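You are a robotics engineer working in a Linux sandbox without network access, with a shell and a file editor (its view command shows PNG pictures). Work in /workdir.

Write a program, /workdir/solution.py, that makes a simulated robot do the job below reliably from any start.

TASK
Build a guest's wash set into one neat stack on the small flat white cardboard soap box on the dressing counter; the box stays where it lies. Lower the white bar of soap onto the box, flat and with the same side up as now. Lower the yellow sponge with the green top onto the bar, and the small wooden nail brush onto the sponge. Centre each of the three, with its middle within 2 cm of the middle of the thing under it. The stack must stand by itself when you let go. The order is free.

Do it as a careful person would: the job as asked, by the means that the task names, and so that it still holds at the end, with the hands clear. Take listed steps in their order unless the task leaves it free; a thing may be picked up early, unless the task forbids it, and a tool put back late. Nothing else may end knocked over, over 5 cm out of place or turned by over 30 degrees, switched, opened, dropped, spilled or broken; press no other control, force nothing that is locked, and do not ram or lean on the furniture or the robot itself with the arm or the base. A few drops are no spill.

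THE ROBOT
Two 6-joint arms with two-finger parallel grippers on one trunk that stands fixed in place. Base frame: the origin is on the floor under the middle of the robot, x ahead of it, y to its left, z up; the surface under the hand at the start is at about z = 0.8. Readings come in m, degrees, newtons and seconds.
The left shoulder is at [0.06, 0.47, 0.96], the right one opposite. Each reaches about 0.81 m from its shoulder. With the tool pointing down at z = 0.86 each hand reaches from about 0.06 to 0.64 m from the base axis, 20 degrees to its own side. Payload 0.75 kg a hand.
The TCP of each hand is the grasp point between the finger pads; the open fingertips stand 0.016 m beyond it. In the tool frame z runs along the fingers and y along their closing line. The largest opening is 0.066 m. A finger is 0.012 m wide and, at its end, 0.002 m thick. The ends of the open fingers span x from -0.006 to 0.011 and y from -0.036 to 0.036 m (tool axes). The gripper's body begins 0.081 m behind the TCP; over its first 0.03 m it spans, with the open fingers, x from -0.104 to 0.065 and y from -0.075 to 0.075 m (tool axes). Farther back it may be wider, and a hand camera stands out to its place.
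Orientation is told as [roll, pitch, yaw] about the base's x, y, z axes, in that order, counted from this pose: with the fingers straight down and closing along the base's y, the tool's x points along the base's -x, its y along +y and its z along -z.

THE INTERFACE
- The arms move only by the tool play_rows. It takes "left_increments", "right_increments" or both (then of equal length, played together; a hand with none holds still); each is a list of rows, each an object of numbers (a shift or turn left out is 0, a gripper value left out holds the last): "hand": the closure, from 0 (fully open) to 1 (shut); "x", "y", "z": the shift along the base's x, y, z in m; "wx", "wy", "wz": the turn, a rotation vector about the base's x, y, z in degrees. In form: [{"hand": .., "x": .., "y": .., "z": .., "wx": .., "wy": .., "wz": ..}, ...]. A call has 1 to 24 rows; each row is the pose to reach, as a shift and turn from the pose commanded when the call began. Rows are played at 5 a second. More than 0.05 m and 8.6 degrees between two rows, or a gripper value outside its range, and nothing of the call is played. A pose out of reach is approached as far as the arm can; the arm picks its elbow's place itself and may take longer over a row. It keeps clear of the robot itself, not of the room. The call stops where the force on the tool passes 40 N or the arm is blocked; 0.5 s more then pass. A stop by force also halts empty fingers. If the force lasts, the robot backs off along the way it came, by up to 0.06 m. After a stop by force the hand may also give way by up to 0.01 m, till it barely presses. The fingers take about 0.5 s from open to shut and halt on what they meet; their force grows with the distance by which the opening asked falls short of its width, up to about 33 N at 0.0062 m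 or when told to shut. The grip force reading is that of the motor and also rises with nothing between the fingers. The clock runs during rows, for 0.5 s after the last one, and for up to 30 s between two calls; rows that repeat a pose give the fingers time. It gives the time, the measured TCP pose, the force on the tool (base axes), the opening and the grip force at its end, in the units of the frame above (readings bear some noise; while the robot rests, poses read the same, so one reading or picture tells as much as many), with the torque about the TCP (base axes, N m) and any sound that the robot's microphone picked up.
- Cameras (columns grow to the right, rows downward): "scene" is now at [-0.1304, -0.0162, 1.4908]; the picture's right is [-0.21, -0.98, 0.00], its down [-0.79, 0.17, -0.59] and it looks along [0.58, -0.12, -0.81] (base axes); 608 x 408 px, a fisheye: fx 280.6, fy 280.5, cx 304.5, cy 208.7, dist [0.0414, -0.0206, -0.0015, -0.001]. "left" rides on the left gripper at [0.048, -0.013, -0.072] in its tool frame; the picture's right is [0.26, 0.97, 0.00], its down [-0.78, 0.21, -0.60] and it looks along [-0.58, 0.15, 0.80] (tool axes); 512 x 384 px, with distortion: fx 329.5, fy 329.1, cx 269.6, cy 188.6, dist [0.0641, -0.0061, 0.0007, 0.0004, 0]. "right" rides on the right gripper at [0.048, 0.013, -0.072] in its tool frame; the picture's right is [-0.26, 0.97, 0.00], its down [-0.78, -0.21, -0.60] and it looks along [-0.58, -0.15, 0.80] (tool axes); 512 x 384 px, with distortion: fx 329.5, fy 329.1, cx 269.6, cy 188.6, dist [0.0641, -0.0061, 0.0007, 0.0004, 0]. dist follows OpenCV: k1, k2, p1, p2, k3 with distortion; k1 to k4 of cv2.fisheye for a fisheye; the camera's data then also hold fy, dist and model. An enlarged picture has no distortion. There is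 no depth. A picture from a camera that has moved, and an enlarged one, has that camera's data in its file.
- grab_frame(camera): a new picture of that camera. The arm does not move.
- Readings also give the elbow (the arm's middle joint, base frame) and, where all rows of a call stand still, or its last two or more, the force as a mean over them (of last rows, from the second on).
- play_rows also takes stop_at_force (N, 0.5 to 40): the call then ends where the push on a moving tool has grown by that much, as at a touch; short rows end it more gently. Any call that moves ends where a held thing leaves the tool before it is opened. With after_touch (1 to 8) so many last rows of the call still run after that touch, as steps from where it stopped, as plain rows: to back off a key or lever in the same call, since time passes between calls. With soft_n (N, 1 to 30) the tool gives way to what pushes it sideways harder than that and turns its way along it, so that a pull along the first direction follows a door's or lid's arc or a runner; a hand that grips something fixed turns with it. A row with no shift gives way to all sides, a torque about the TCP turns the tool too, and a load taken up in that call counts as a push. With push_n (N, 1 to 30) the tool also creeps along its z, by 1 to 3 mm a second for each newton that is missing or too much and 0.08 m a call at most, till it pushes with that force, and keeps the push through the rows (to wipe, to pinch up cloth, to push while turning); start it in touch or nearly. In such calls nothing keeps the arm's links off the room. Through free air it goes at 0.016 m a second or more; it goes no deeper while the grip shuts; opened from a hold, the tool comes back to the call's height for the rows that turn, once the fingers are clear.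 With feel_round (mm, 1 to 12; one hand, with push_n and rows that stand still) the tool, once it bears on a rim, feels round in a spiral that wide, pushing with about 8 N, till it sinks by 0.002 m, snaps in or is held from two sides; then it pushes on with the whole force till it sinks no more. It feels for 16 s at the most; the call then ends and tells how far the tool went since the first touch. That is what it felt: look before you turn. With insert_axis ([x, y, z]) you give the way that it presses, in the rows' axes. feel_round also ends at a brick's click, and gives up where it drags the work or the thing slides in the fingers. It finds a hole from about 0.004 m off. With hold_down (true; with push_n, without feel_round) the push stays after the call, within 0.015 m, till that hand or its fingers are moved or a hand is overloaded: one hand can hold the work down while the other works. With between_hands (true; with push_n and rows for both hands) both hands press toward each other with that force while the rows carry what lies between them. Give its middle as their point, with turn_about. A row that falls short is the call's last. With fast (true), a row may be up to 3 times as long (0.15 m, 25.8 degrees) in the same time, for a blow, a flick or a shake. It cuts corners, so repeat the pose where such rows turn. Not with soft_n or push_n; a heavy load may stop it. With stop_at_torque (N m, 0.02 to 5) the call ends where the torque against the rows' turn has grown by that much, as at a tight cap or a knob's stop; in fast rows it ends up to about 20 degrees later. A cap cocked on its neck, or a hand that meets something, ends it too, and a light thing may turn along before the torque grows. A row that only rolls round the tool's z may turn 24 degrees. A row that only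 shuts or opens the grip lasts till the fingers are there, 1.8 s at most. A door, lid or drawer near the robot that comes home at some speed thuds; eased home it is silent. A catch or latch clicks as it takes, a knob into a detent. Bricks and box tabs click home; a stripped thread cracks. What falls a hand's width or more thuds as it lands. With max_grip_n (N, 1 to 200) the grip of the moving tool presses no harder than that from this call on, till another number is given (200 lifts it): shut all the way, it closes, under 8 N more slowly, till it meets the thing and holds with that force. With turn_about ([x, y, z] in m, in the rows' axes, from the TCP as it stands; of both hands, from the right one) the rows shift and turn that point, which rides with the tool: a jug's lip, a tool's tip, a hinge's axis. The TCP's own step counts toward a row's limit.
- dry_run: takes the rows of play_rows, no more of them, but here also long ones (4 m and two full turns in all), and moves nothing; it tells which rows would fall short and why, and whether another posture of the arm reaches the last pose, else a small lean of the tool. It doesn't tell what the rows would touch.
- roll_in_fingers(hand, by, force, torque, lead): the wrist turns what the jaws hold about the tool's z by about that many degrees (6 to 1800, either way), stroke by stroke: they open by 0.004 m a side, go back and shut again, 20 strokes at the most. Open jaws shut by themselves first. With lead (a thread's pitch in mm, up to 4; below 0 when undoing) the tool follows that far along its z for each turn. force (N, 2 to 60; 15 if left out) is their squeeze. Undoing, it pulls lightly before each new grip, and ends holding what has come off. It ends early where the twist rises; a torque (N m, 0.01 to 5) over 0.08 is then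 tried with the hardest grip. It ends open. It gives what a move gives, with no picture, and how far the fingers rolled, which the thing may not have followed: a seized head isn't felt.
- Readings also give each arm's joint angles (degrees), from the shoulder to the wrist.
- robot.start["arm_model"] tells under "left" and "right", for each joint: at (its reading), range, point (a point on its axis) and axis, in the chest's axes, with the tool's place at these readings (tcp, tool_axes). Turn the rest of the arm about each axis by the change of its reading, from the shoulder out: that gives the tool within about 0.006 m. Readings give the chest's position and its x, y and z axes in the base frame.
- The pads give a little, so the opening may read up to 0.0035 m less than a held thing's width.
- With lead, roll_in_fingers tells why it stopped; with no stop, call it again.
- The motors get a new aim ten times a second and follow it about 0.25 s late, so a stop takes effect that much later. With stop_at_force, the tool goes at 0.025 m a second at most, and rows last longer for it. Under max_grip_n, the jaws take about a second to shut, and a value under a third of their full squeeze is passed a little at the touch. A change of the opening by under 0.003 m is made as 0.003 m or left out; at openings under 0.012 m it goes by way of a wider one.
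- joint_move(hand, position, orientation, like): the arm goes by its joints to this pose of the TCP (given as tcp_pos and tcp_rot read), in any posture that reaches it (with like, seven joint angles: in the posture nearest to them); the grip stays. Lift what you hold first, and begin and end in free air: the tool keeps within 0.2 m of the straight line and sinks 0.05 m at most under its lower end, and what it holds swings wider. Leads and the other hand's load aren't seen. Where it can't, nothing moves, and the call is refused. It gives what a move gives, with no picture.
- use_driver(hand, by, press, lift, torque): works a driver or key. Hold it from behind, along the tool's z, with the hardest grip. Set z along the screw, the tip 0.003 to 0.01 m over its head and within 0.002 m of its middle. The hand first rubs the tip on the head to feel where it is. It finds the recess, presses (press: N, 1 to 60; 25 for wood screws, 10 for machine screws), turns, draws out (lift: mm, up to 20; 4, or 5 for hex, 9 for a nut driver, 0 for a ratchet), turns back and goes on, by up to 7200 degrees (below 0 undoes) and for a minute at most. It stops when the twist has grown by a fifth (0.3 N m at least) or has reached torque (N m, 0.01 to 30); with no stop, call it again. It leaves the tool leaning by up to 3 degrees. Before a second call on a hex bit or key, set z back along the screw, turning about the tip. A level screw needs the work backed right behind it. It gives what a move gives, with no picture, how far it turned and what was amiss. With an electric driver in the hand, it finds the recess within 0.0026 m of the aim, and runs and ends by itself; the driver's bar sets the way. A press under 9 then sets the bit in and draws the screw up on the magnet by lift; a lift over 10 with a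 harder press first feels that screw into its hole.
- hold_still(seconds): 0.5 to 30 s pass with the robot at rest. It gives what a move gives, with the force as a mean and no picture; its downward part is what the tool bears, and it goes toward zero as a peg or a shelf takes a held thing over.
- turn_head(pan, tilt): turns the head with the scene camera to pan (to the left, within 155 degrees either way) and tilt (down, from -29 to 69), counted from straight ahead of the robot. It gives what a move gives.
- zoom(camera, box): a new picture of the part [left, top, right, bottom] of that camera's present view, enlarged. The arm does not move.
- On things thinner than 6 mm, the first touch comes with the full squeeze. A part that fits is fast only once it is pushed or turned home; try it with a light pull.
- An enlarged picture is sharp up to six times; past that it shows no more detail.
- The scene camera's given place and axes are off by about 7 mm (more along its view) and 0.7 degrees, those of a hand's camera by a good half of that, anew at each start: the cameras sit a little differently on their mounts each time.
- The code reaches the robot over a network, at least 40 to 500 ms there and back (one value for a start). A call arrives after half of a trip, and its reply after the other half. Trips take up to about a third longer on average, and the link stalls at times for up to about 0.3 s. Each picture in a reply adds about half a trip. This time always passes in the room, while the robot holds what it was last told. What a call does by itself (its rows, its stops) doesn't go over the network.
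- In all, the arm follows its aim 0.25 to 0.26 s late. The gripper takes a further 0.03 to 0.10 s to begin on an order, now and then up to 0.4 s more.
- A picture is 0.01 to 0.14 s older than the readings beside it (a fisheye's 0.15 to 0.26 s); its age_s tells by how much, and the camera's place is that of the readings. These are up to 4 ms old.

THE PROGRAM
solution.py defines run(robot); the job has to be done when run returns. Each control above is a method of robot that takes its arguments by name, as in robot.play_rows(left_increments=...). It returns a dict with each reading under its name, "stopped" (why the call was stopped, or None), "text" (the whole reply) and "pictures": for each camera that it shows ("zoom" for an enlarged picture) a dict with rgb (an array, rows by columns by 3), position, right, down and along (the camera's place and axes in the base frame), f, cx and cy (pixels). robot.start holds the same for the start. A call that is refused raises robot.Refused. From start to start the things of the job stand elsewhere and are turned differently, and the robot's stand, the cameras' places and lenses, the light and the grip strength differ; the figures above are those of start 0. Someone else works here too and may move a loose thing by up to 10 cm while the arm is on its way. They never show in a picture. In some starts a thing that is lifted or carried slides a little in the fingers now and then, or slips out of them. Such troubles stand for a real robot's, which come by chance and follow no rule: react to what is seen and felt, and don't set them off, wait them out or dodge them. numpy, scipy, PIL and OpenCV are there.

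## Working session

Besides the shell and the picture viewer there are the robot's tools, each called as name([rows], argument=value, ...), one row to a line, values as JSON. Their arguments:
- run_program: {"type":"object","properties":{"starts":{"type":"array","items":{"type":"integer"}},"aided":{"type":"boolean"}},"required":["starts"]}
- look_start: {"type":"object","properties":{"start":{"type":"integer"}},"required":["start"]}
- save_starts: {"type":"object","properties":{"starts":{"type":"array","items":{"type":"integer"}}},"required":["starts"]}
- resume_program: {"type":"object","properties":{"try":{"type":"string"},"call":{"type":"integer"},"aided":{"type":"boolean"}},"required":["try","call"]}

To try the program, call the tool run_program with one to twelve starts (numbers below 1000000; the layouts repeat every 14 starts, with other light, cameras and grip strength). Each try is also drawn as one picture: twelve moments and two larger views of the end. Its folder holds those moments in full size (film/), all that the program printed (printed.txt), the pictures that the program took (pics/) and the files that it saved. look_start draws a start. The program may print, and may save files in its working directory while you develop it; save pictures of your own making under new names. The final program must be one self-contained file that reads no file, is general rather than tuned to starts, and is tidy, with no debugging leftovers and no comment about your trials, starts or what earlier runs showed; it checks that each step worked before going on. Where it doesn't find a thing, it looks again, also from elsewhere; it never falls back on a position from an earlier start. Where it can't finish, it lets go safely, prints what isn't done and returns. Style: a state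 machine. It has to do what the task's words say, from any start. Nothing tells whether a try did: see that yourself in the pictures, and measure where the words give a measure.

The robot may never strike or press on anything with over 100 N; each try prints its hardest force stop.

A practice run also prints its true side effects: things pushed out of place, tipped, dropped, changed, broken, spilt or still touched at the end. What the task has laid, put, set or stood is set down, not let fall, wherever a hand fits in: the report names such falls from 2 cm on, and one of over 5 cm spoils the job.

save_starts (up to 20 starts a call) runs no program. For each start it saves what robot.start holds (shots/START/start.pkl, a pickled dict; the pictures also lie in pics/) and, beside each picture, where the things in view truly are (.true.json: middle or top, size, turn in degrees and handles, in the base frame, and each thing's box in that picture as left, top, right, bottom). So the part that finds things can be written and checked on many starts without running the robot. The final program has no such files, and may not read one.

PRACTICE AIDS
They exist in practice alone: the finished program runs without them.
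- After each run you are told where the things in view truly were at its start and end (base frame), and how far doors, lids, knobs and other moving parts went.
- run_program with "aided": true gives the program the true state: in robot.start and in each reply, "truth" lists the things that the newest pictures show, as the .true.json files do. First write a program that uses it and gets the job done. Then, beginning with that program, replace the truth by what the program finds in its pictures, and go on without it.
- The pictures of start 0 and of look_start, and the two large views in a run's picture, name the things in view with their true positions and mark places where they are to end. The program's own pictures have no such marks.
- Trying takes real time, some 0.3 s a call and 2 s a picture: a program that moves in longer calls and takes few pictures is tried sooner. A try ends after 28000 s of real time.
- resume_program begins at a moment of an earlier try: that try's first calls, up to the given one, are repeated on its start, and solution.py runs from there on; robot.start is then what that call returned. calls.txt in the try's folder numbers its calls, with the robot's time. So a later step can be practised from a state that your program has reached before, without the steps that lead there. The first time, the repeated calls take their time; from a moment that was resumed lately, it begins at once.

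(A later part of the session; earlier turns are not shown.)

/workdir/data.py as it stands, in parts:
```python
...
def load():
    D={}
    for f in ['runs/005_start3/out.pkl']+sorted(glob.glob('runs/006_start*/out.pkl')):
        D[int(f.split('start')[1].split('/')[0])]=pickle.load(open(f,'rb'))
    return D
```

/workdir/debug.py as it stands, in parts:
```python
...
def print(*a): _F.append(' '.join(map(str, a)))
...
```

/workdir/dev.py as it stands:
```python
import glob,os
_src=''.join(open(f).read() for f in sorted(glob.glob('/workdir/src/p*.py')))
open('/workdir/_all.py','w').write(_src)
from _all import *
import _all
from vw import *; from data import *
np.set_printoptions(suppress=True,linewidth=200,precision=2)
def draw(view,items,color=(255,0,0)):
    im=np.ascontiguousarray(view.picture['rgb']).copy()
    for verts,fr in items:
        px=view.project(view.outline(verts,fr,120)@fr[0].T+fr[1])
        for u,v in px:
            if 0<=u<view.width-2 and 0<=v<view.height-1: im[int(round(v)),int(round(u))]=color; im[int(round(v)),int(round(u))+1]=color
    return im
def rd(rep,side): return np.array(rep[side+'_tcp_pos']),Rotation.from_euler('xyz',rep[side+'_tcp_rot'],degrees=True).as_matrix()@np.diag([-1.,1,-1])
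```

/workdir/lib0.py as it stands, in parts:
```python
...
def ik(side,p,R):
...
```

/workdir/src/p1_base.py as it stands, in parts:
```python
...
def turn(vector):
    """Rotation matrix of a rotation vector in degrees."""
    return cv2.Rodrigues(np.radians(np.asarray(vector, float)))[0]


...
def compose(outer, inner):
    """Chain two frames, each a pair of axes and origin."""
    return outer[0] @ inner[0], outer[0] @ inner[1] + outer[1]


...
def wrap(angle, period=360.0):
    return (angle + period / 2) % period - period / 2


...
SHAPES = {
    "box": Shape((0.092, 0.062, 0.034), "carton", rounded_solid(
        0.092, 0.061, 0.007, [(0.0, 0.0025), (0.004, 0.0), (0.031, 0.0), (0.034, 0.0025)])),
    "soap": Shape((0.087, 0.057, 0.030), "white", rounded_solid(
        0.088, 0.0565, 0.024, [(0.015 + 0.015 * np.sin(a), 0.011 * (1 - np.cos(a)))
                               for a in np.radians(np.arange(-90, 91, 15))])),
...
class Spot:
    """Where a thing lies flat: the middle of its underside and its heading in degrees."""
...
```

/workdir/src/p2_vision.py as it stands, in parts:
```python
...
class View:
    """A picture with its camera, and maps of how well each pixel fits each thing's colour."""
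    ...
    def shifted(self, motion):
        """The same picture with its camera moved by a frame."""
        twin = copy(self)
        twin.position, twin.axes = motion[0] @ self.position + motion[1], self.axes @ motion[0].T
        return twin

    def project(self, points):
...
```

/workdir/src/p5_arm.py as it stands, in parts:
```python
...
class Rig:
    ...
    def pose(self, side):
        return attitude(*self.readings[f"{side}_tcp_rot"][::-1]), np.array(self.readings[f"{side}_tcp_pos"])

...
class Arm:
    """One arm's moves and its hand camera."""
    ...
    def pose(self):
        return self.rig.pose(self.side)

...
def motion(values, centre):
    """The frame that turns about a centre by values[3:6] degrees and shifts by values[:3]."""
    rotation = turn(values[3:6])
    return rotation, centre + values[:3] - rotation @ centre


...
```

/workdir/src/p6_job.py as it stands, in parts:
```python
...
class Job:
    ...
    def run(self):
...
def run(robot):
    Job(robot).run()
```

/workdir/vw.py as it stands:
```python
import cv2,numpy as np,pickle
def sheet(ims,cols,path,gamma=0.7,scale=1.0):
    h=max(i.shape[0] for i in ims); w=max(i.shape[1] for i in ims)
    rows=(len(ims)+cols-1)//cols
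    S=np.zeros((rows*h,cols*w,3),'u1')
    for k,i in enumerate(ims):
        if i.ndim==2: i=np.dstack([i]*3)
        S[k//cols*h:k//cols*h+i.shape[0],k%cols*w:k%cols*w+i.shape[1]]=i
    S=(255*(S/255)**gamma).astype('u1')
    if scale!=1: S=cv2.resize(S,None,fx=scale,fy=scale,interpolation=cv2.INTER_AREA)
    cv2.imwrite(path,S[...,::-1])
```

```bash
cd /workdir && cut -c1-260 runs/007_start7/log.txt
```

```text
PREPARE #0 t 0.0
SURVEY #6 t 11.6
   seen box(400,119,800,y165) soap(480,8,800,y-1) sponge(413,213,800,y1) brush(306,31,800,y1) | true soap(498,5,815,y0,t0) box(416,115,817,y166,t0) sponge(429,208,816,y0,tNone) brush(321,28,817,y0,t0)
PLAN #7 t 11.6
  MOVE soap left 28 (480,8,800,y179) (400,119,834,y165)
AIM #7 t 11.6
   #10 box [0.95, 0.69] t [-12.9  10.2   1.6] w [-0.5  1.6 -0.9] F [-7.3, 10.4, 0.8] 
   #12 box [0.95] t [-13.   10.    1.2] w [-0.6  1.3 -0.8] F [-9.2, 12.3, 1.5] 
   #14 box [0.96] t [-12.8   9.5   1.2] w [-0.4  1.  -0.7] F [2.0, -2.1, 6.6] 
APPROACH #14 t 24.9
   #17 soap [0.88, 0.88] t [-15.5   7.9  -2.7] w [ 0.4  1.5 -1.1] F [-15.9, 24.2, -3.9] 
   #19 soap [0.84] t [-14.8   9.2  -3. ] w [-0.5  1.9 -1.2] F [-18.9, 25.9, -1.2] 
  miss 0.07 [ 3.  -0.8 -1.8]
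   #21 soap [0.85] t [-15.   10.1  -2.9] w [-1.2  1.7 -1.4] F [2.9, -5.2, 5.7] 
  miss 0.05 [-2.9 -1.   5.3]
   #23 soap [0.84] t [-15.2   9.7  -2.9] w [-1.   1.7 -1.5] F [-2.8, 5.0, 2.5] 
  miss 0.05 [ 0.4 -0.8 -4.9]
   #25 soap [0.84] t [-15.4  10.2  -2.9] w [-1.9  1.6 -1.5] F [0.3, -0.9, 3.5] 
  miss 0.05 [ 1.   0.5 -1.2]
   #27 soap [0.82] t [-15.5   9.6  -2.6] w [-1.5  1.4 -1.5] F [-20.5, 29.7, -0.5] 
  miss 0.036 [-0.3  1.6  0.8]
   #29 soap [0.85] t [-15.7   9.4  -2.6] w [-1.1  1.3 -1.5] F [8.0, -12.7, 3.5] 
  miss 0.036 [ 0.3  1.4 -1.6]
   #31 soap [0.75] t [-15.6   8.9  -2.6] w [-0.8  1.1 -1.7] F [0.1, -0.3, -4.8] 
  miss 0.036 [  1.7  -1.7 -15.4]
   #33 soap [0.8] t [-15.8   8.7  -2.5] w [-0.6  0.9 -1.7] F [15.9, -23.6, -4.7] 
  miss 0.036 [ 1.4 -0.2 -8.1]
   #35 soap [0.82] t [-16.1   8.6  -2.8] w [-0.5  0.9 -1.7] F [10.8, -15.3, -3.5] 
  miss 0.036 [-0.3  0.6  0.9]
   #37 soap [0.76] t [-15.8   8.6  -2.7] w [-0.3  0.8 -1.7] F [22.1, -32.0, -3.0] 
  miss 0.02 [ 0.8 -0.3  0.4]
   #39 soap [0.74] t [-15.8   8.4  -2.4] w [-0.   0.7 -1.9] F [17.5, -23.9, -1.2] 
  miss 0.009 [-1.   1.   8.5]
   #41 soap [0.74] t [-15.5   8.5  -2.6] w [ 0.1  0.6 -1.9] F [4.1, -8.1, -0.9] 
  miss 0.009 [-0.5  0.1  4.4]
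   #43 soap [0.72] t [-15.8   8.4  -2.7] w [ 0.   0.5 -1.9] F [4.7, -7.6, -1.0] 
  miss 0.009 [ 0.2 -0.4  3.6]
   #45 soap [0.73] t [-15.8   8.3  -2.5] w [-0.1  0.4 -1.9] F [-15.5, 19.5, 3.1] 
  miss 0.0 [-0.8 -0.7  9.7]
   #47 soap [0.59] t [-15.8   8.3  -2.5] w [-0.1  0.4 -1.9] F [-18.1, 26.8, 2.5] 
APPROACH: the soap is not where it was
RETREAT #48 t 53.6
SURVEY #50 t 60.6
   seen box(400,119,800,y165) soap(480,8,800,y-1) sponge(413,213,800,y1) brush(306,31,800,y1) | true soap(498,5,815,y0,t0) box(416,115,817,y166,t0) sponge(429,208,816,y0,tNone) brush(321,28,817,y0,t0)
PLAN #51 t 60.6
  MOVE soap left 28 (480,8,800,y179) (400,119,834,y165)
AIM #51 t 60.6
   #54 box [0.95, 0.95] t [-12.6  11.1   1.5] w [-0.9  1.8 -0.9] F [-9.7, 12.8, 0.3] 
   #56 box [0.97] t [-12.6  10.    1.5] w [-0.6  1.4 -0.8] F [-9.8, 12.0, 2.3] 
   #58 box [0.95] t [-13.    9.7   1.2] w [-0.4  1.2 -0.7] F [2.2, -4.2, 5.5] 
APPROACH #58 t 71.1
   #61 soap [0.86, 0.86] t [-15.6   7.9  -3.2] w [ 0.5  1.4 -1.2] F [-15.7, 23.3, -2.3] 
   #63 soap [0.88] t [-15.2   8.6  -3.1] w [ 0.   1.7 -1.4] F [-13.8, 17.8, 0.4] 
  miss 0.07 [2.2 0.8 0.3]
   #65 soap [0.87] t [-15.3   9.5  -2.7] w [-1.   1.5 -1.4] F [5.0, -6.7, 5.3] 
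  miss 0.05 [-0.4  0.8  2.8]
   #67 soap [0.82] t [-15.8   8.8  -2.7] w [-0.7  1.1 -1.5] F [-15.9, 23.0, -0.3] 
  miss 0.036 [-0.  -1.6 -3.9]
   #69 soap [0.84] t [-16.    8.9  -2.8] w [-0.5  0.9 -1.6] F [-12.2, 17.2, 0.2] 
  miss 0.036 [-1.  -0.4  0.2]
   #71 soap [0.78] t [-15.8   8.5  -2.4] w [-0.   0.8 -1.7] F [4.8, -8.1, 4.9] 
  miss 0.02 [0.3 3.2 6.2]
   #73 soap [0.73] t [-15.8   8.2  -2.5] w [ 0.2  0.7 -1.8] F [1.7, -4.0, 2.3] 
  miss 0.02 [ 1.7  1.1 -5.1]
   #75 soap [0.75] t [-15.7   8.2  -2.5] w [ 0.2  0.5 -1.9] F [-3.8, 5.6, 0.2] 
  miss 0.02 [-0.1 -1.8 -6.1]
   #77 soap [0.73] t [-15.8   8.2  -2.6] w [ 0.1  0.5 -1.9] F [8.4, -11.7, -1.3] 
  miss 0.02 [-0.  -2.4 -7.8]
   #79 soap [0.75] t [-16.2   8.2  -2.6] w [ 0.2  0.4 -1.9] F [2.1, -2.3, -3.3] 
  miss 0.02 [ 0.1 -2.3 -3.2]
   #81 soap [0.76] t [-16.1   8.   -2.5] w [ 0.3  0.2 -2. ] F [13.3, -19.1, 0.2] 
  miss 0.009 [-1.3  1.4  7.9]
   #83 soap [0.67] t [-16.1   8.1  -2.7] w [ 0.2  0.3 -2. ] F [13.9, -18.4, 0.2] 
  miss 0.009 [1.3 0.8 0. ]
   #85 soap [0.72] t [-15.9   8.3  -2.4] w [ 0.2  0.2 -2. ] F [5.9, -7.4, 3.7] 
  miss 0.0 [-1.   0.6 10.3]
   #87 soap [0.58] t [-15.9   8.3  -2.4] w [ 0.2  0.2 -2. ] F [-19.5, 27.5, 1.8] 
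APPROACH: the soap is not where it was
RETREAT #88 t 96.9
SURVEY #90 t 103.9
   seen box(400,119,800,y165) soap(480,8,800,y-1) sponge(413,213,800,y1) brush(306,31,800,y1) | true soap(498,5,815,y0,t0) box(416,115,817,y166,t0) sponge(429,208,816,y0,tNone) brush(321,28,817,y0,t0)
PLAN #91 t 103.9
  MOVE soap left 28 (480,8,800,y179) (400,119,834,y165)
AIM #91 t 103.9
   #94 box [0.95, 0.69] t [-12.6  10.7   1.3] w [-0.8  1.7 -0.9] F [-8.1, 12.5, 0.8] 
   #96 box [0.96] t [-12.8  10.2   1.3] w [-0.6  1.3 -0.8] F [-9.5, 13.3, 1.8] 
   #98 box [0.96] t [-12.8   9.5   1. ] w [-0.5  1.1 -0.7] F [0.8, 0.0, 4.9] 
APPROACH #98 t 114.0
   #101 soap [0.87, 0.87] t [-15.6   7.8  -2.9] w [ 0.5  1.4 -1.1] F [-16.1, 25.6, -2.9] 
   #103 soap [0.88] t [-14.6   9.   -2.9] w [-0.2  2.  -1.3] F [-18.2, 25.2, -0.4] 
  miss 0.07 [ 2.5 -1.5 -1.2]
   #105 soap [0.82] t [-14.9   9.3  -2.9] w [-0.9  1.6 -1.3] F [-16.1, 23.4, 0.6] 
  miss 0.05 [-1.2 -1.3 -0.5]
   #107 soap [0.85] t [-15.2   9.2  -2.7] w [-0.7  1.5 -1.4] F [5.3, -6.1, 5.7] 
  miss 0.036 [-1.8  2.4  5.6]
   #109 soap [0.82] t [-15.5   8.8  -2.6] w [-0.4  1.2 -1.5] F [-18.8, 27.9, -0.7] 
  miss 0.036 [ 1.2  0.  -4.5]
   #111 soap [0.84] t [-15.8   8.6  -2.3] w [-0.2  1.  -1.6] F [-17.1, 24.1, -0.8] 
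  miss 0.036 [ 2.4  0.3 -4.3]
   #113 soap [0.8] t [-16.    8.4  -2.6] w [ 0.1  0.7 -1.7] F [10.1, -15.8, -0.1] 
  miss 0.036 [ 1.5  0.5 -9.3]
   #115 soap [0.83] t [-16.3   8.2  -2.5] w [ 0.3  0.5 -1.7] F [0.3, -0.9, -3.7] 
  miss 0.036 [ 1.2 -1.1 -8.1]
   #117 soap [0.79] t [-16.2   8.2  -2.5] w [ 0.5  0.2 -1.8] F [15.8, -23.1, 0.3] 
  miss 0.02 [-0.4  1.5  6.2]
   #119 soap [0.78] t [-16.3   7.9  -2.6] w [ 0.7 -0.  -1.8] F [11.2, -15.3, -0.1] 
  miss 0.02 [-1.5 -0.2  3.2]
   #121 soap [0.74] t [-15.9   8.   -2.6] w [ 0.6 -0.  -1.7] F [11.7, -17.3, 0.7] 
  miss 0.009 [0.3 0.1 3.5]
   #123 soap [0.7] t [-15.8   8.1  -2.5] w [ 0.4  0.1 -1.8] F [-18.5, 25.6, 1.4] 
  miss 0.0 [-0.2 -0.6  7.8]
   #125 soap [0.62] t [-15.7   8.   -2.4] w [ 0.4  0.2 -1.9] F [-18.9, 26.3, 2.1] 
  miss 0.0 [-1.9 -0.4  0.3]
GRASP #125 t 136.4
   #128 held soap w 0.053 grip 31.5 (array([ 0.9,  0.5, -0.7]), array([1.8, 0.9, 0.1])) soap(495,8,836,y0,t3) box(416,115,817,y166,t0) sponge(429,208,816,y0,tNone) brush(321,28,817,y0,t0)
CARRY #128 t 140.3
   #130 held soap w 0.053 grip 32.2 (array([-1.2, -0.8,  1.2]), array([ 0.1, -1.2,  1. ])) soap(411,119,889,y-16,t3) box(416,115,817,y166,t0) sponge(429,208,816,y0,tNone) brush(321,28,817,y0,t0)
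LOWER #130 t 143.7
  low [ 0.8  0.2 10.4] 0.5 [1.7, -1.0, 5.4]
  low [ 0.  -0.7  6.8] 0.9 [3.1, -3.2, 5.0]
  low [-0.8 -0.5  3.8] 1.9 [3.9, -4.7, 6.9]
  low [-0.2 -1.2  1.9] 4.0 [0.2, -2.0, 8.5]
  low [ 0.8 -2.3  1.6] 7.7 [0.5, -1.4, 12.0]
  low [ 0.8 -2.9  0.6] 10.7 [1.5, -4.3, 13.7]
RELEASE #140 t 155.3
  up [ 6.5 -3.3 -3.7]
  up [ 3.  -3.9  8.3]
  up [-1.9 -1.3 29.7]
  up [-0.6  0.9 44.6]
RETREAT #145 t 163.1
SURVEY #147 t 168.5
   seen box(400,119,800,y165) soap(400,117,834,y164) sponge(413,212,800,y-0) brush(306,31,800,y1) | true soap(417,114,849,y-15,t0) box(416,115,817,y166,t0) sponge(429,208,816,y0,tNone) brush(321,28,817,y0,t0)
PLAN #148 t 168.5
  MOVE sponge left 20 (413,212,800,y-0) (400,117,864,y164)
AIM #148 t 168.5
   #151 soap [0.0] t [0. 0. 0.] w [0. 0. 0.] F [-9.4, 13.1, -2.1] 
AIM: the soap is not where it was
RETREAT #152 t 177.5
SURVEY #154 t 182.7
   seen box(400,119,800,y165) soap(400,117,834,y163) sponge(413,212,800,y-0) brush(306,31,800,y1) | true soap(417,114,849,y-15,t0) box(416,115,817,y166,t0) sponge(429,208,816,y0,tNone) brush(321,28,817,y0,t0)
PLAN #155 t 182.7
  MOVE sponge left 20 (413,212,800,y-0) (400,117,864,y163)
AIM #155 t 182.7
   #158 soap [0.9] t [-14.3   7.    4.1] w [ 0.7  0.9 -1.7] F [-8.8, 11.8, -1.6] 
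   #160 soap [0.86] t [-18.5   8.7  -0.6] w [-0.7 -0.8 -1.6] F [-10.9, 12.4, -1.7] 
   #162 soap [0.85] t [-18.6   7.7  -1. ] w [-0.3 -1.2 -1.8] F [-11.7, 14.9, -2.3] 
APPROACH #162 t 192.9
   #166 sponge [0.99, 0.72] t [-16.1   4.4   4.3] w [-0.7  1.3 -1.2] F [-11.6, 6.6, 0.4] 
   #168 sponge [0.99] t [-15.7   4.9   3.5] w [-0.9  1.3 -1.3] F [-17.1, 10.7, 0.2] 
  miss 0.07 [-0.2  1.2 -0.7]
   #170 sponge [0.99] t [-15.9   5.    3. ] w [-0.9  1.2 -1.3] F [5.3, -2.0, 6.0] 
  miss 0.05 [ 4.3 -1.1  3.1]
   #172 sponge [0.99] t [-15.5   4.7   3. ] w [-0.8  1.2 -1.1] F [5.0, -1.8, 5.5] 
  miss 0.036 [-1.5 -1.  -0.1]
   #174 sponge [0.99] t [-15.4   4.5   3. ] w [-0.8  1.3 -1. ] F [-11.7, 6.0, 1.1] 
  miss 0.036 [-1.8 -0.5 -2.5]
   #176 sponge [0.99] t [-15.    4.8   2.9] w [-0.7  1.4 -1.8] F [4.5, -3.2, 5.3] 
  miss 0.02 [ 1.5 -1.1  1.7]
   #178 sponge [0.92] t [-14.1   3.4   2.1] w [-0.1  1.7 -3.4] F [4.3, -3.2, 6.3] 
  miss 0.009 [ 0.7 -1.4  0. ]
   #180 sponge [0.97] t [-13.4   3.7   1.8] w [-0.6  1.5 -3.1] F [3.6, -3.0, 5.1] 
  miss 0.0 [ 1.2  0.6 -0.4]
GRASP #180 t 212.7
   #183 held sponge w 0.0502 grip 4.8 (array([-2.5,  1.2,  1.6]), array([-0.1, -1.1,  0.9])) soap(417,114,849,y-15,t0) box(416,115,817,y166,t0) sponge(422,214,844,y3,tNone) brush(321,28,817,y0,t0)
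CARRY #183 t 217.0
   #186 held sponge w 0.0502 grip 4.9 (array([ 0.2,  1.1, -0.1]), array([-1.3, -0.5,  1. ])) soap(417,114,849,y-15,t0) box(416,115,817,y166,t0) sponge(417,117,908,y75,tNone) brush(321,28,817,y0,t0)
LOWER #186 t 224.9
  low [ 0.4 -1.1 15.8] 4.1 [7.5, -9.9, 2.1]
  low [-0.  -0.5 13.4] 5.7 [7.7, -9.2, 2.7]
  low [ 0.2 -1.  12.2] 8.5 [5.4, -7.2, 4.1]
RELEASE #193 t 232.7
  up [ 1.7 -0.8  2.2]
  up [-1.5  0.4 19.2]
  up [-1.8  0.4 29.9]
  up [ 0.9  0.8 44.9]
RETREAT #198 t 239.1
SURVEY #200 t 244.2
   seen box(400,119,800,y345) soap(402,122,834,y342) sponge(402,123,864,y341) brush(306,31,800,y1) | true soap(417,114,849,y-15,t0) box(416,115,817,y166,t0) sponge(419,120,879,y71,tNone) brush(321,28,817,y0,t0)
PLAN #201 t 244.2
  MOVE brush left 20 (306,31,800,y181) (402,123,896,y521)
AIM #201 t 244.2
   #204 sponge [0.99, 0.69, 0.99] t [-14.5  -1.1   4.9] w [3.1 1.5 0.6] F [-10.5, 12.5, -2.8] 
   #206 sponge [0.96] t [-15.1  -1.3   3.2] w [4.5 0.7 0.5] F [1.8, -3.4, 6.6] 
   #208 sponge [0.97] t [-15.4  -1.4   2.2] w [6.3 0.3 0.6] F [1.2, -2.9, 6.4] 
APPROACH #208 t 254.8
   #211 brush [0.98, 0.81, 0.98] t [-12.3   7.8  -1.1] w [0.3 1.6 0.1] F [-1.0, 1.4, 3.5] 
   #213 brush [0.98] t [-12.    7.8  -1.5] w [0.4 1.6 0.2] F [-3.8, 7.0, 2.5] 
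  miss 0.07 [ 1.7 -0.3 -0.3]
   #215 brush [0.98] t [-11.8   7.8  -1.4] w [0.5 1.5 0.2] F [1.6, -4.4, 5.6] 
  miss 0.05 [-0.9  2.1  3.5]
   #217 brush [0.98] t [-11.9   7.9  -1.5] w [0.4 1.2 0.3] F [0.5, -4.5, 6.0] 
  miss 0.036 [-0.1 -1.3 -0.5]
   #219 brush [0.98] t [-12.    7.8  -1.4] w [0.5 1.2 0.4] F [-8.8, 17.6, 0.1] 
  miss 0.036 [ 2.  -2.7 -4.6]
   #221 brush [0.98] t [-12.    7.8  -1.5] w [0.5 1.1 0.3] F [-7.3, 16.6, -0.2] 
  miss 0.036 [-0.2 -0.5 -1.7]
   #223 brush [0.97] t [-11.9   7.8  -1.1] w [0.5 1.  0.4] F [1.4, -4.6, 5.2] 
  miss 0.02 [-1.5  2.6  6.4]
   #225 brush [0.96] t [-12.    8.1  -1.4] w [0.4 0.9 0.4] F [-0.7, 1.7, 4.0] 
  miss 0.02 [-0.9 -0.  -1.3]
   #227 brush [0.95] t [-11.8   8.   -1.1] w [0.2 0.7 0.4] F [1.6, -3.8, 5.4] 
  miss 0.009 [-0.6  0.1  2.3]
   #229 brush [0.95] t [-12.1   7.8  -0.7] w [0.  0.6 0.6] F [-2.7, 7.2, 3.1] 
  miss 0.0 [ 0.8 -1.5 -2.3]
GRASP #229 t 273.8
   #232 held brush w 0.0348 grip 32.9 (array([ 0.2, -1.8, -0.1]), array([ 0.5, -0. , -0.4])) soap(417,114,849,y-15,t0) box(416,115,817,y166,t0) sponge(419,120,879,y71,tNone) brush(319,34,843,y0,t2)
CARRY #232 t 277.7
   #234 held brush w 0.0348 grip 33.3 (array([ 0.6,  0.3, -0.3]), array([ 0.1,  0.2, -0.3])) soap(417,114,849,y-15,t0) box(416,115,817,y166,t0) sponge(419,120,879,y71,tNone) brush(417,127,935,y-19,t6)
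LOWER #234 t 281.7
  low [ 0.5  0.4 17.2] 1.4 [4.5, -6.1, 4.2]
  low [-0.1  0.6 15. ] 3.2 [3.9, -4.6, 4.6]
  low [ 0.8  0.1 15.1] 7.3 [3.6, -2.0, 6.7]
  low [ 0.8  0.1 11.7] 7.9 [1.6, -2.4, 6.6]
  low [0.2 0.6 7.5] 7.7 [3.0, -1.7, 6.4]
  low [-0.7  1.2  3.2] 7.4 [1.2, -0.3, 5.7]
  low [0.4 0.  1. ] 9.2 [-1.3, 2.1, 6.3]
RELEASE #245 t 293.9
  up [ 2.  -0.4  1.4]
  up [-0.7  0.9 10.8]
  up [-0.4  0.7 30. ]
  up [-0.3  0.4 45.9]
RETREAT #250 t 301.3
SURVEY #251 t 305.4
   seen box(399,119,800,y348) soap(401,128,834,y352) sponge(400,128,864,y348) brush(404,136,896,y522) | true soap(417,114,849,y-15,t0) box(416,115,817,y166,t0) sponge(416,123,879,y70,tNone) brush(421,132,910,y-20,t12)
```

View /workdir/runs/007_start7/film.png

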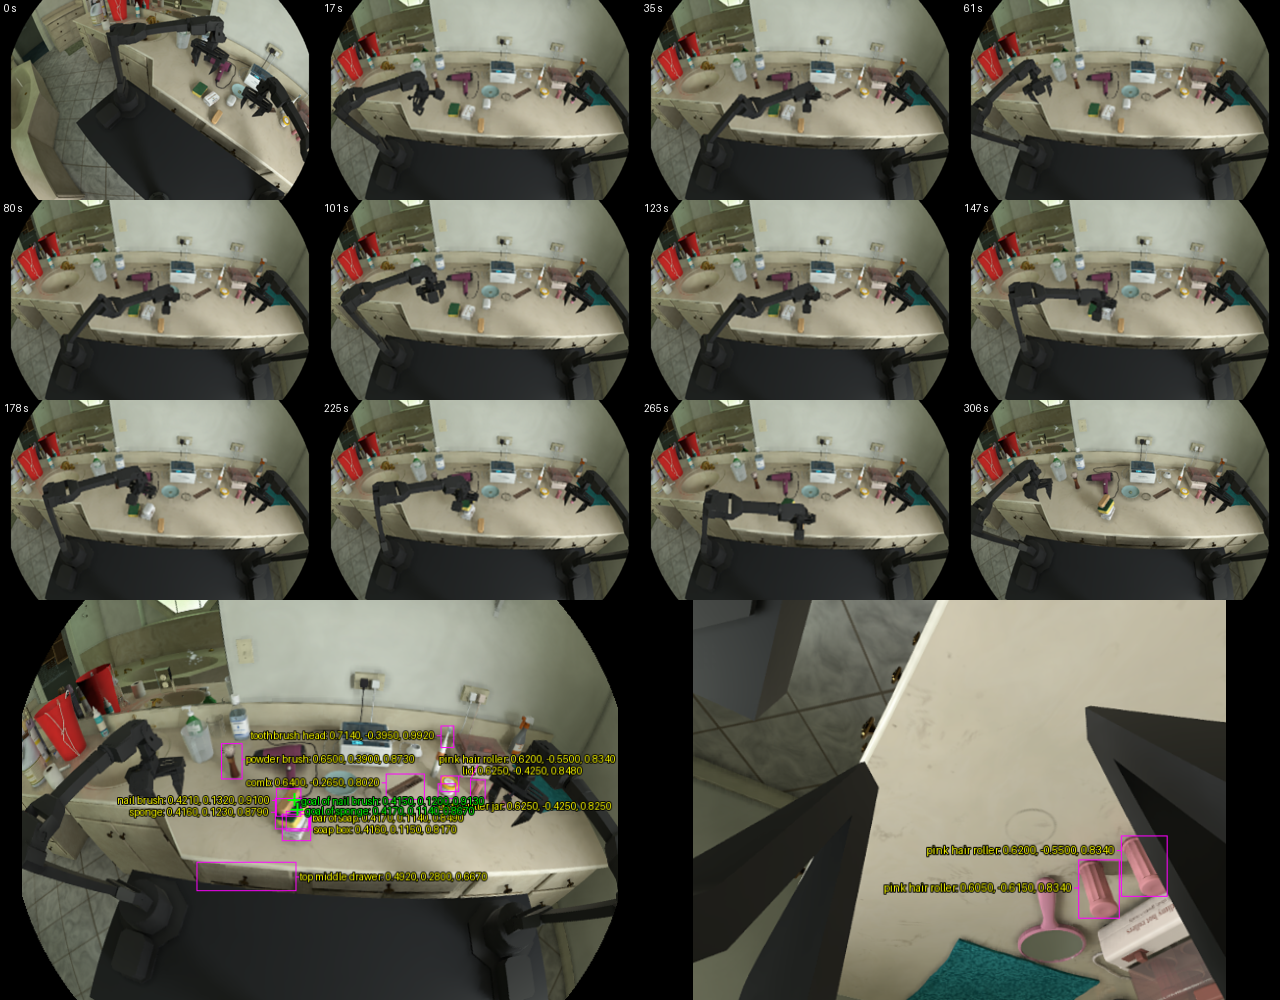

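```bash
cd /workdir && cat > rp.py <<'E'
from dev import *
import glob
def log(run): return pickle.load(open(glob.glob(f'runs/{run}*/log.pkl')[0] if not run.startswith('runs') else run,'rb'))
def unpic(p): p=dict(p); p['rgb']=cv2.imdecode(p['rgb'],1); return p
class FakeArm:
    def __init__(s,sn): s.sn=sn; s.pose=sn['pose']; s.opening=sn['opening']; s.side=sn['side']; s.camera_offset=sn['offset']; s.counter=sn['counter']; s.rig=s
    def picture(s,*a,**k): return unpic(s.sn['pic'])
    def look(s): s.seen=Arm.look(s); return s.seen
def spots(d): return {n:Spot(*v) for n,v in d.items()}
def label(im,t): cv2.putText(im,t,(4,16),0,.55,(255,255,0),2); return im
def show(e):
    if e[0]=='survey':
        v=View(unpic(e[1])); return draw(v,[(SHAPES[n].vertices,s.frame) for n,s in spots(e[3]).items()])
    a=FakeArm(e[1]); v=a.look()
    if e[0]=='sight': return label(draw(v.shifted(motion(e[5],a.pose[1])),[(SHAPES[n].vertices,s.frame) for n,s in spots(e[2]).items()]),f"#{e[1]['n']} {e[6]}")
    return label(draw(v,[(SHAPES[e[2]].vertices,compose(a.pose,e[4] or e[3]))]),f"#{e[1]['n']} held")
def pick(L,ns): return [e for e in L if e[0] in('sight','held') and e[1]['n'] in ns]
E
python - <<'E'
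from rp import *
L=log('007_start7')
ims=[show(e) for e in pick(L,(47,130,151,160,176,180,186,208,234))]
for e in [e for e in L if e[0]=='survey'][-3:]:
    im=unpic(e[1])['rgb']; u,w=View(unpic(e[1])).project(Spot(*e[3]['box']).point+[0,0,.05]).astype(int); ims.append(cv2.resize(im[w-72:w+72,u-96:u+96],(512,384),interpolation=cv2.INTER_CUBIC))
sheet(ims,3,'v/a.png',0.9,0.9)
E
```

```text
(no output)
```

View /workdir/v/a.png

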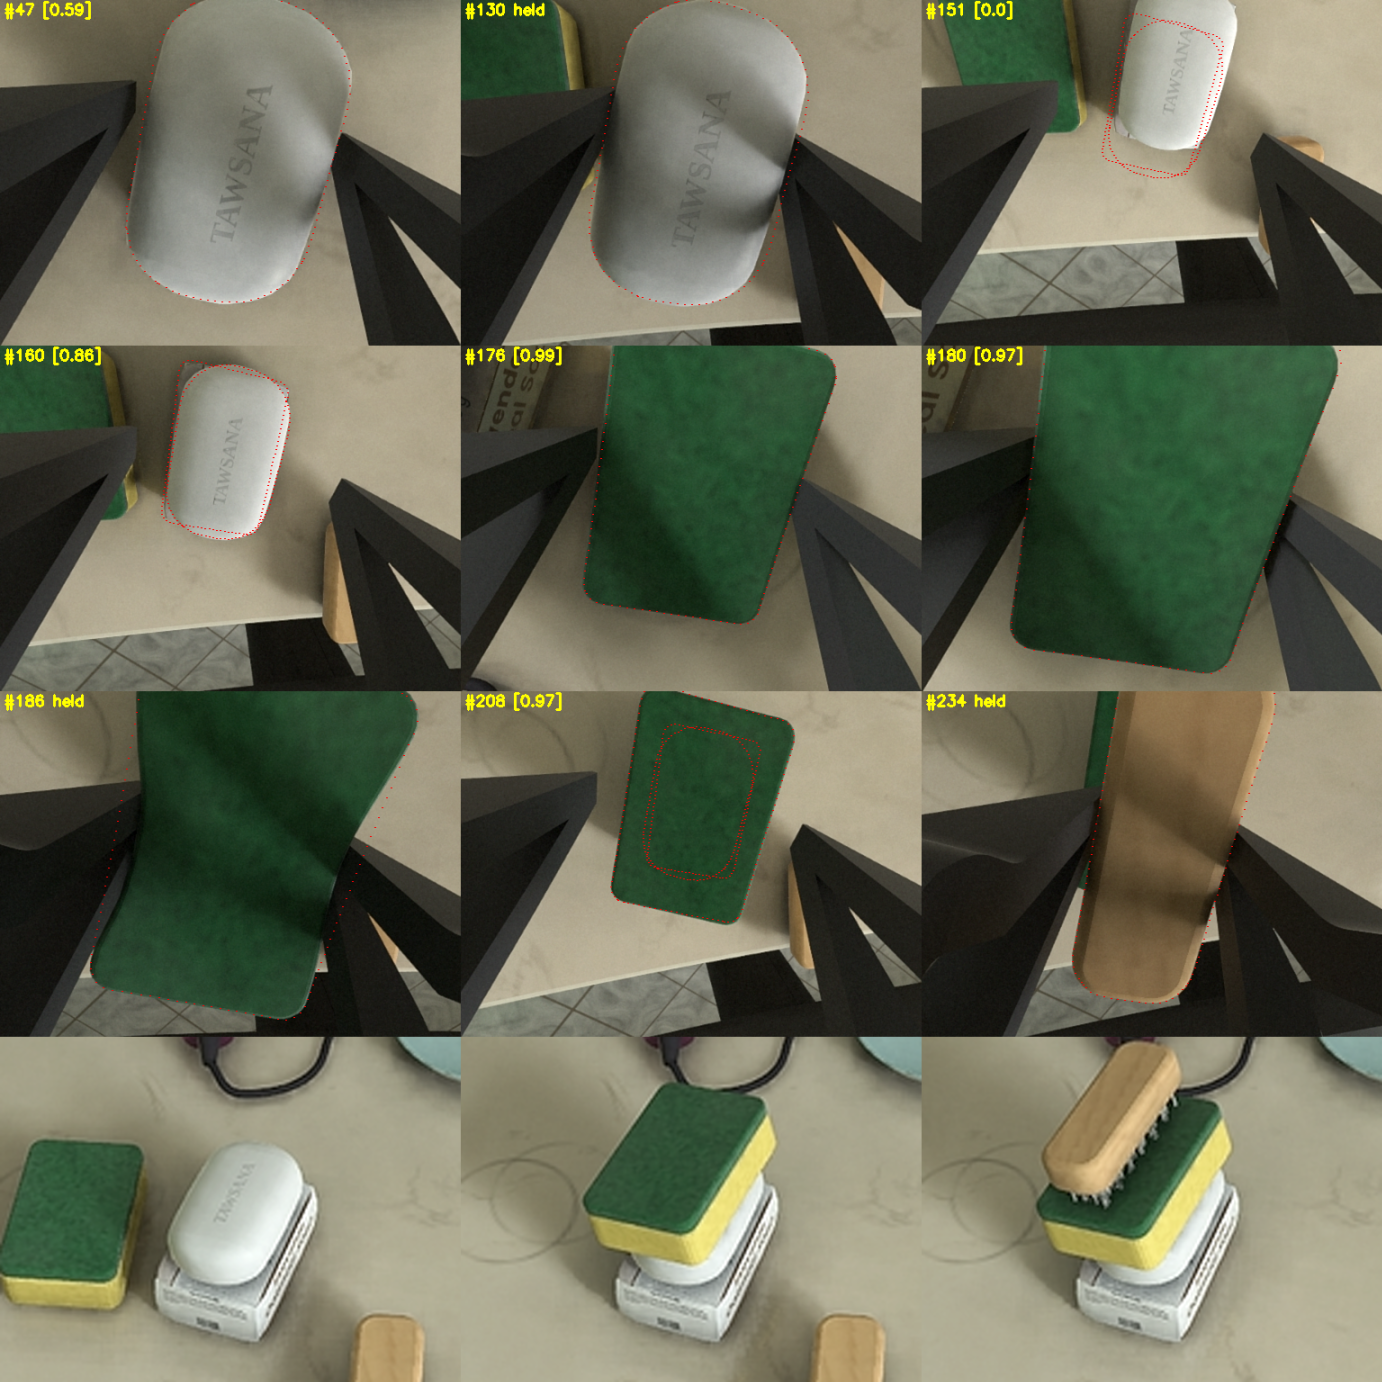

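```bash
cd /workdir && cat > t_joint.py <<'E'
from rp import *
import lib0,sys
import matplotlib
E
python -c "import matplotlib" ; cat > t_joint.py <<'E'
from rp import *
import lib0,sys
L=[e for e in log(sys.argv[1]) if e[0]=='call' and e[2]=='play_rows']
side=sys.argv[2]; prev=None; rows=[]
for _,n,c,kw,r,cmds in L:
    if side+'_increments' not in kw: continue
    row=kw[side+'_increments'][-1]; R,p=cmds[side]
    R=turn([row['wx'],row['wy'],row['wz']])@R; p=p+[row['x'],row['y'],row['z']]
    qc=lib0.ik(side,p,R); pm,Rm=rd(r,side); qm=lib0.ik(side,pm,Rm); qr=np.delete(r[side+'_joint angles'],2)
    if prev is not None: rows.append((n,wrap(qc-qm),wrap(qm-prev[1]),wrap(qc-prev[0]),qm,qr))
    prev=(qc,qm)
for n,lag,dq,dc,qm,qr in rows:
    if int(sys.argv[3])<=n<=int(sys.argv[4]): print(n,'dcmd',dc,'dq',dq,'lag',lag)
lag=np.array([r[1] for r in rows]); dq=np.array([r[2] for r in rows])
print('ik-read',np.mean([r[4]*[1,1,1,1,1,1]-r[5] for r in rows],0),np.std([r[4]-r[5] for r in rows],0))
for j in range(6):
    for s in (1,-1):
        for lo,hi in ((.15,1),(1,400)):
            m=(s*dq[:,j]>lo)&(s*dq[:,j]<=hi); print(f'j{j} dir{s:+d} {lo}: n{m.sum():3d} {lag[m,j].mean():5.2f}±{lag[m,j].std():.2f}',end=' | ')
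    print()
E
python t_joint.py 007_start7 left 17 47; python t_joint.py 007_start7 left 126 146 | head -20;  python t_joint.py 007_start7 left 184 198 | head -12
```

```text
18 dcmd [-0.25  4.08 -5.03 -1.76 -1.95  1.48] dq [-0.04  3.93 -4.72 -1.3  -1.7   1.27] lag [-0.07 -0.85  1.41 -0.98 -2.97  1.12]
20 dcmd [ 0.17  1.82  0.27 -1.67 -1.55  1.57] dq [-0.    1.34  0.43 -1.93 -2.16  1.84] lag [ 0.1  -0.37  1.25 -0.72 -2.36  0.85]
22 dcmd [ 0.32  1.71 -2.62  0.33  2.45 -0.91] dq [ 0.31  2.01 -2.27  0.09  2.25 -0.58] lag [ 0.11 -0.67  0.9  -0.48 -2.16  0.52]
24 dcmd [-0.07 -0.42 -0.1   0.29 -0.02 -0.17] dq [ 0.03  0.05 -0.84  0.39  0.47 -0.52] lag [ 0.01 -1.13  1.64 -0.58 -2.65  0.87]
26 dcmd [ 0.03  1.28 -0.03 -0.61 -0.58  0.7 ] dq [ 0.01  1.53 -0.65 -0.38 -0.39  0.42] lag [ 0.02 -1.38  2.26 -0.81 -2.84  1.15]
28 dcmd [-0.14 -0.64  1.36  0.11 -0.78  0.32] dq [-0.04  0.02  0.35  0.13 -0.26 -0.11] lag [-0.07 -2.05  3.27 -0.82 -3.36  1.58]
30 dcmd [-0.21 -0.89  1.42  0.23 -0.94  0.54] dq [-0.18  0.07  2.3   0.1  -1.51  0.94] lag [-0.1  -3.01  2.4  -0.69 -2.79  1.18]
32 dcmd [-0.13 -1.21 -0.41  0.42  0.21 -0.26] dq [-0.05 -0.73  0.1   0.27 -0.12 -0.13] lag [-0.18 -3.49  1.89 -0.55 -2.45  1.05]
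34 dcmd [-0.19 -0.62 -0.3   0.45  0.15 -0.17] dq [-0.28 -0.03 -1.83  0.88  1.33 -0.61] lag [-0.1  -4.08  3.42 -0.98 -3.63  1.49]
36 dcmd [ 0.01 -0.03  3.45 -0.91 -3.53  1.66] dq [ 0.01 -0.45  4.14 -0.59 -3.86  1.7 ] lag [-0.1  -3.67  2.73 -1.29 -3.3   1.45]
38 dcmd [-0.02  0.86  0.58 -0.46 -1.3   0.81] dq [ 0.02  0.08  0.7  -0.63 -1.41  0.85] lag [-0.13 -2.89  2.61 -1.12 -3.19  1.41]
40 dcmd [-0.08  0.68  0.06  0.38 -0.09  0.06] dq [-0.03 -0.17  1.05 -0.04 -0.86  0.52] lag [-0.17 -2.05  1.62 -0.71 -2.43  0.95]
42 dcmd [-0.06  0.78 -0.92  0.56  0.7  -0.5 ] dq [-0.14 -0.01 -0.    0.56  0.13 -0.28] lag [-0.09 -1.25  0.7  -0.71 -1.85  0.73]
44 dcmd [ 0.03  1.55 -0.69 -0.15 -0.23  0.25] dq [-0.01  0.53 -0.42 -0.27  0.12  0.15] lag [-0.05 -0.24  0.43 -0.58 -2.2   0.83]
46 dcmd [ 0.03  1.19 -0.64  0.26 -0.07 -0.15] dq [-0.01  1.22 -0.73  0.15  0.01 -0.05] lag [-0.02 -0.26  0.52 -0.48 -2.27  0.73]
ik-read [-0.   -0.07  0.07  0.04  0.02  0.02] [0.03 0.05 0.08 0.06 0.07 0.07]
j0 dir+1 0.15: n  7  0.05±0.11 | j0 dir+1 1: n 16  0.13±0.26 | j0 dir-1 0.15: n 16 -0.12±0.14 | j0 dir-1 1: n 15 -0.08±0.21 | 
j1 dir+1 0.15: n 27  0.10±0.75 | j1 dir+1 1: n 45 -0.04±0.61 | j1 dir-1 0.15: n  8 -2.69±0.67 | j1 dir-1 1: n 22 -1.98±0.27 | 
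j2 dir+1 0.15: n 30  1.09±0.89 | j2 dir+1 1: n 34  1.25±0.93 | j2 dir-1 0.15: n 25  0.97±0.77 | j2 dir-1 1: n 40  0.58±0.93 | 
j3 dir+1 0.15: n 27 -0.42±0.53 | j3 dir+1 1: n 26 -0.12±0.50 | j3 dir-1 0.15: n 30 -0.82±0.53 | j3 dir-1 1: n 27 -0.88±0.47 | 
j4 dir+1 0.15: n 16 -2.38±0.45 | j4 dir+1 1: n 35 -2.08±0.78 | j4 dir-1 0.15: n 30 -2.40±0.31 | j4 dir-1 1: n 57 -2.28±1.03 | 
j5 dir+1 0.15: n 41  0.88±0.48 | j5 dir+1 1: n 28  1.07±0.60 | j5 dir-1 0.15: n 23  0.51±0.58 | j5 dir-1 1: n 32  0.40±0.52 | 
126 dcmd [0. 0. 0. 0. 0. 0.] dq [ 0.07  0.34 -0.73 -0.03  0.56  0.11] lag [ 0.03 -0.87  1.51 -0.91 -2.59  1.04]
127 dcmd [ 0.   -2.87 -4.05  1.48  6.25 -3.33] dq [ 0.01 -0.05 -4.05  1.34  6.33 -3.18] lag [ 0.02 -3.69  1.5  -0.77 -2.68  0.89]
129 dcmd [ -2.5  -36.35  57.16   1.77 -24.59 -10.79] dq [ -2.24 -37.79  57.66   1.28 -24.61 -10.37] lag [-0.25 -2.24  1.01 -0.29 -2.66  0.48]
131 dcmd [ 0.08  0.69  4.38 -5.97 -8.97  7.99] dq [-0.04 -0.11  4.26 -4.35 -8.86  6.32] lag [-0.12 -1.44  1.13 -1.91 -2.78  2.14]
132 dcmd [ 0.11  1.42  0.48 -1.83 -0.99  2.08] dq [-0.05  0.01  0.68 -2.02 -1.32  2.6 ] lag [ 0.04 -0.02  0.92 -1.72 -2.44  1.62]
133 dcmd [ 0.16  2.07  0.04 -0.24 -0.49  0.06] dq [ 0.13  1.79  0.25 -0.78 -0.59  0.59] lag [ 0.06  0.26  0.71 -1.18 -2.35  1.09]
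134 dcmd [ 0.1   0.45  0.16 -0.58 -0.48  0.75] dq [ 0.06  0.47  0.01 -0.43 -0.34  0.45] lag [ 0.1   0.25  0.87 -1.33 -2.49  1.39]
135 dcmd [ 0.07  0.4   0.25 -0.62 -0.52  0.77] dq [ 0.12  0.39  0.17 -0.41 -0.52  0.6 ] lag [ 0.05  0.26  0.95 -1.54 -2.49  1.55]
136 dcmd [-0.04  0.39  0.28 -0.59 -0.58  0.65] dq [ 0.1   0.18  0.47 -0.85 -0.66  0.89] lag [-0.09  0.46  0.75 -1.28 -2.41  1.32]
137 dcmd [-0.09  0.46  0.15 -0.54 -0.55  0.55] dq [-0.01  0.27  0.06 -0.47 -0.51  0.39] lag [-0.17  0.66  0.84 -1.35 -2.45  1.48]
138 dcmd [-0.09  0.37  0.31 -0.63 -0.61  0.66] dq [-0.04  0.09  0.1  -0.51 -0.67  0.52] lag [-0.21  0.94  1.05 -1.47 -2.38  1.62]
139 dcmd [-0.08  0.23  0.57 -0.79 -0.69  0.84] dq [ 0.04  0.03  0.36 -0.81 -0.76  0.82] lag [-0.33  1.14  1.26 -1.45 -2.31  1.65]
140 dcmd [ 0.   -0.94 -0.29  1.26  1.02 -1.43] dq [-0.03 -0.04 -0.07  0.63  0.26 -1.02] lag [-0.29  0.24  1.04 -0.83 -1.56  1.24]
141 dcmd [0. 0. 0. 0. 0. 0.] dq [ 0.   -0.01 -0.01 -0.28  0.11  0.15] lag [-0.3   0.26  1.05 -0.55 -1.67  1.09]
142 dcmd [ 0.   -1.14 -0.42  1.46  1.31 -1.69] dq [ 0.03 -0.03  0.1   2.41  1.74 -1.85] lag [-0.33 -0.85  0.53 -1.5  -2.1   1.25]
143 dcmd [-0.04 -2.07 -1.14  0.36  0.9  -1.39] dq [-0.19 -1.13 -0.57  0.25  0.93 -1.74] lag [-0.18 -1.78 -0.03 -1.39 -2.13  1.6 ]
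144 dcmd [ 0.17 -1.87 -1.26  1.22  1.41 -1.01] dq [ 0.   -1.84 -1.24  0.63  1.41 -0.39] lag [-0.02 -1.81 -0.05 -0.8  -2.13  0.98]
145 dcmd [ 0.15 -1.55 -0.96  2.32  2.15 -2.72] dq [ 0.18 -1.44 -1.04  2.11  2.11 -2.42] lag [-0.05 -1.92  0.02 -0.59 -2.09  0.68]
146 dcmd [-37.32 -38.83  16.52  27.21  47.82 -16.37] dq [-37.14 -39.21  15.77  26.1   47.46 -15.68] lag [-0.23 -1.54  0.77  0.52 -1.73 -0.  ]
ik-read [-0.   -0.07  0.07  0.04  0.02  0.02] [0.03 0.05 0.08 0.06 0.07 0.07]
184 dcmd [  9.9  -11.16   7.36 -28.26  -3.89 -93.36] dq [  9.42 -10.16   4.34 -27.52  -1.15 -93.45] lag [ 0.67 -2.23  1.18 -1.13 -1.88  0.57]
185 dcmd [  8.9   -3.65   5.     3.98 -25.59 -76.77] dq [  9.7   -3.8    5.14   2.61 -24.83 -75.94] lag [-0.13 -2.08  1.05  0.25 -2.64 -0.26]
187 dcmd [ 0.44 -0.86  2.43 -2.23 -4.51  3.22] dq [ 0.31 -0.61  2.02 -1.73 -4.14  2.52] lag [ 0.01 -2.33  1.45 -0.25 -3.01  0.44]
188 dcmd [ 0.12  0.18  1.04 -0.62 -1.39  1.04] dq [ 0.14 -0.    1.16 -0.55 -1.56  1.01] lag [-0.01 -2.15  1.34 -0.32 -2.84  0.47]
189 dcmd [-0.03  0.62  0.41 -0.23 -0.75  0.34] dq [ 0.02 -0.08  0.92 -0.29 -1.29  0.39] lag [-0.06 -1.45  0.83 -0.25 -2.3   0.41]
190 dcmd [-0.04  0.34  0.28 -0.15 -0.61  0.19] dq [-0.    0.01  0.06 -0.15 -0.54  0.21] lag [-0.1  -1.12  1.04 -0.24 -2.36  0.39]
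191 dcmd [-0.04  0.17  0.56 -0.18 -0.71  0.25] dq [-0.03 -0.03  0.57 -0.09 -0.7   0.06] lag [-0.1  -0.92  1.03 -0.33 -2.37  0.58]
192 dcmd [-0.03  0.27  0.41 -0.18 -0.65  0.24] dq [ 0.02  0.01  0.32 -0.2  -0.66  0.23] lag [-0.16 -0.66  1.11 -0.31 -2.37  0.6 ]
193 dcmd [ 0.   -0.62 -0.66  0.36  1.23 -0.53] dq [-0.02 -0.    0.01  0.13  0.91 -0.11] lag [-0.14 -1.28  0.44 -0.09 -2.04  0.18]
194 dcmd [0. 0. 0. 0. 0. 0.] dq [-0.04 -0.01 -0.16  0.28  0.54 -0.35] lag [-0.1  -1.27  0.6  -0.36 -2.58  0.53]
195 dcmd [ 0.   -0.74 -0.89  0.42  1.56 -0.64] dq [ 0.01 -0.09 -0.49  0.38  1.35 -0.56] lag [-0.11 -1.92  0.19 -0.33 -2.37  0.46]
196 dcmd [-0.01 -1.27 -1.42  0.39  1.78 -0.66] dq [ 0.02 -1.03 -1.65  0.07  1.85 -0.42] lag [-0.14 -2.16  0.41 -0.01 -2.44  0.22]Traceback (most recent call last):
  File "<string>", line 1, in <module>
    import matplotlib
ModuleNotFoundError: No module named 'matplotlib'
```

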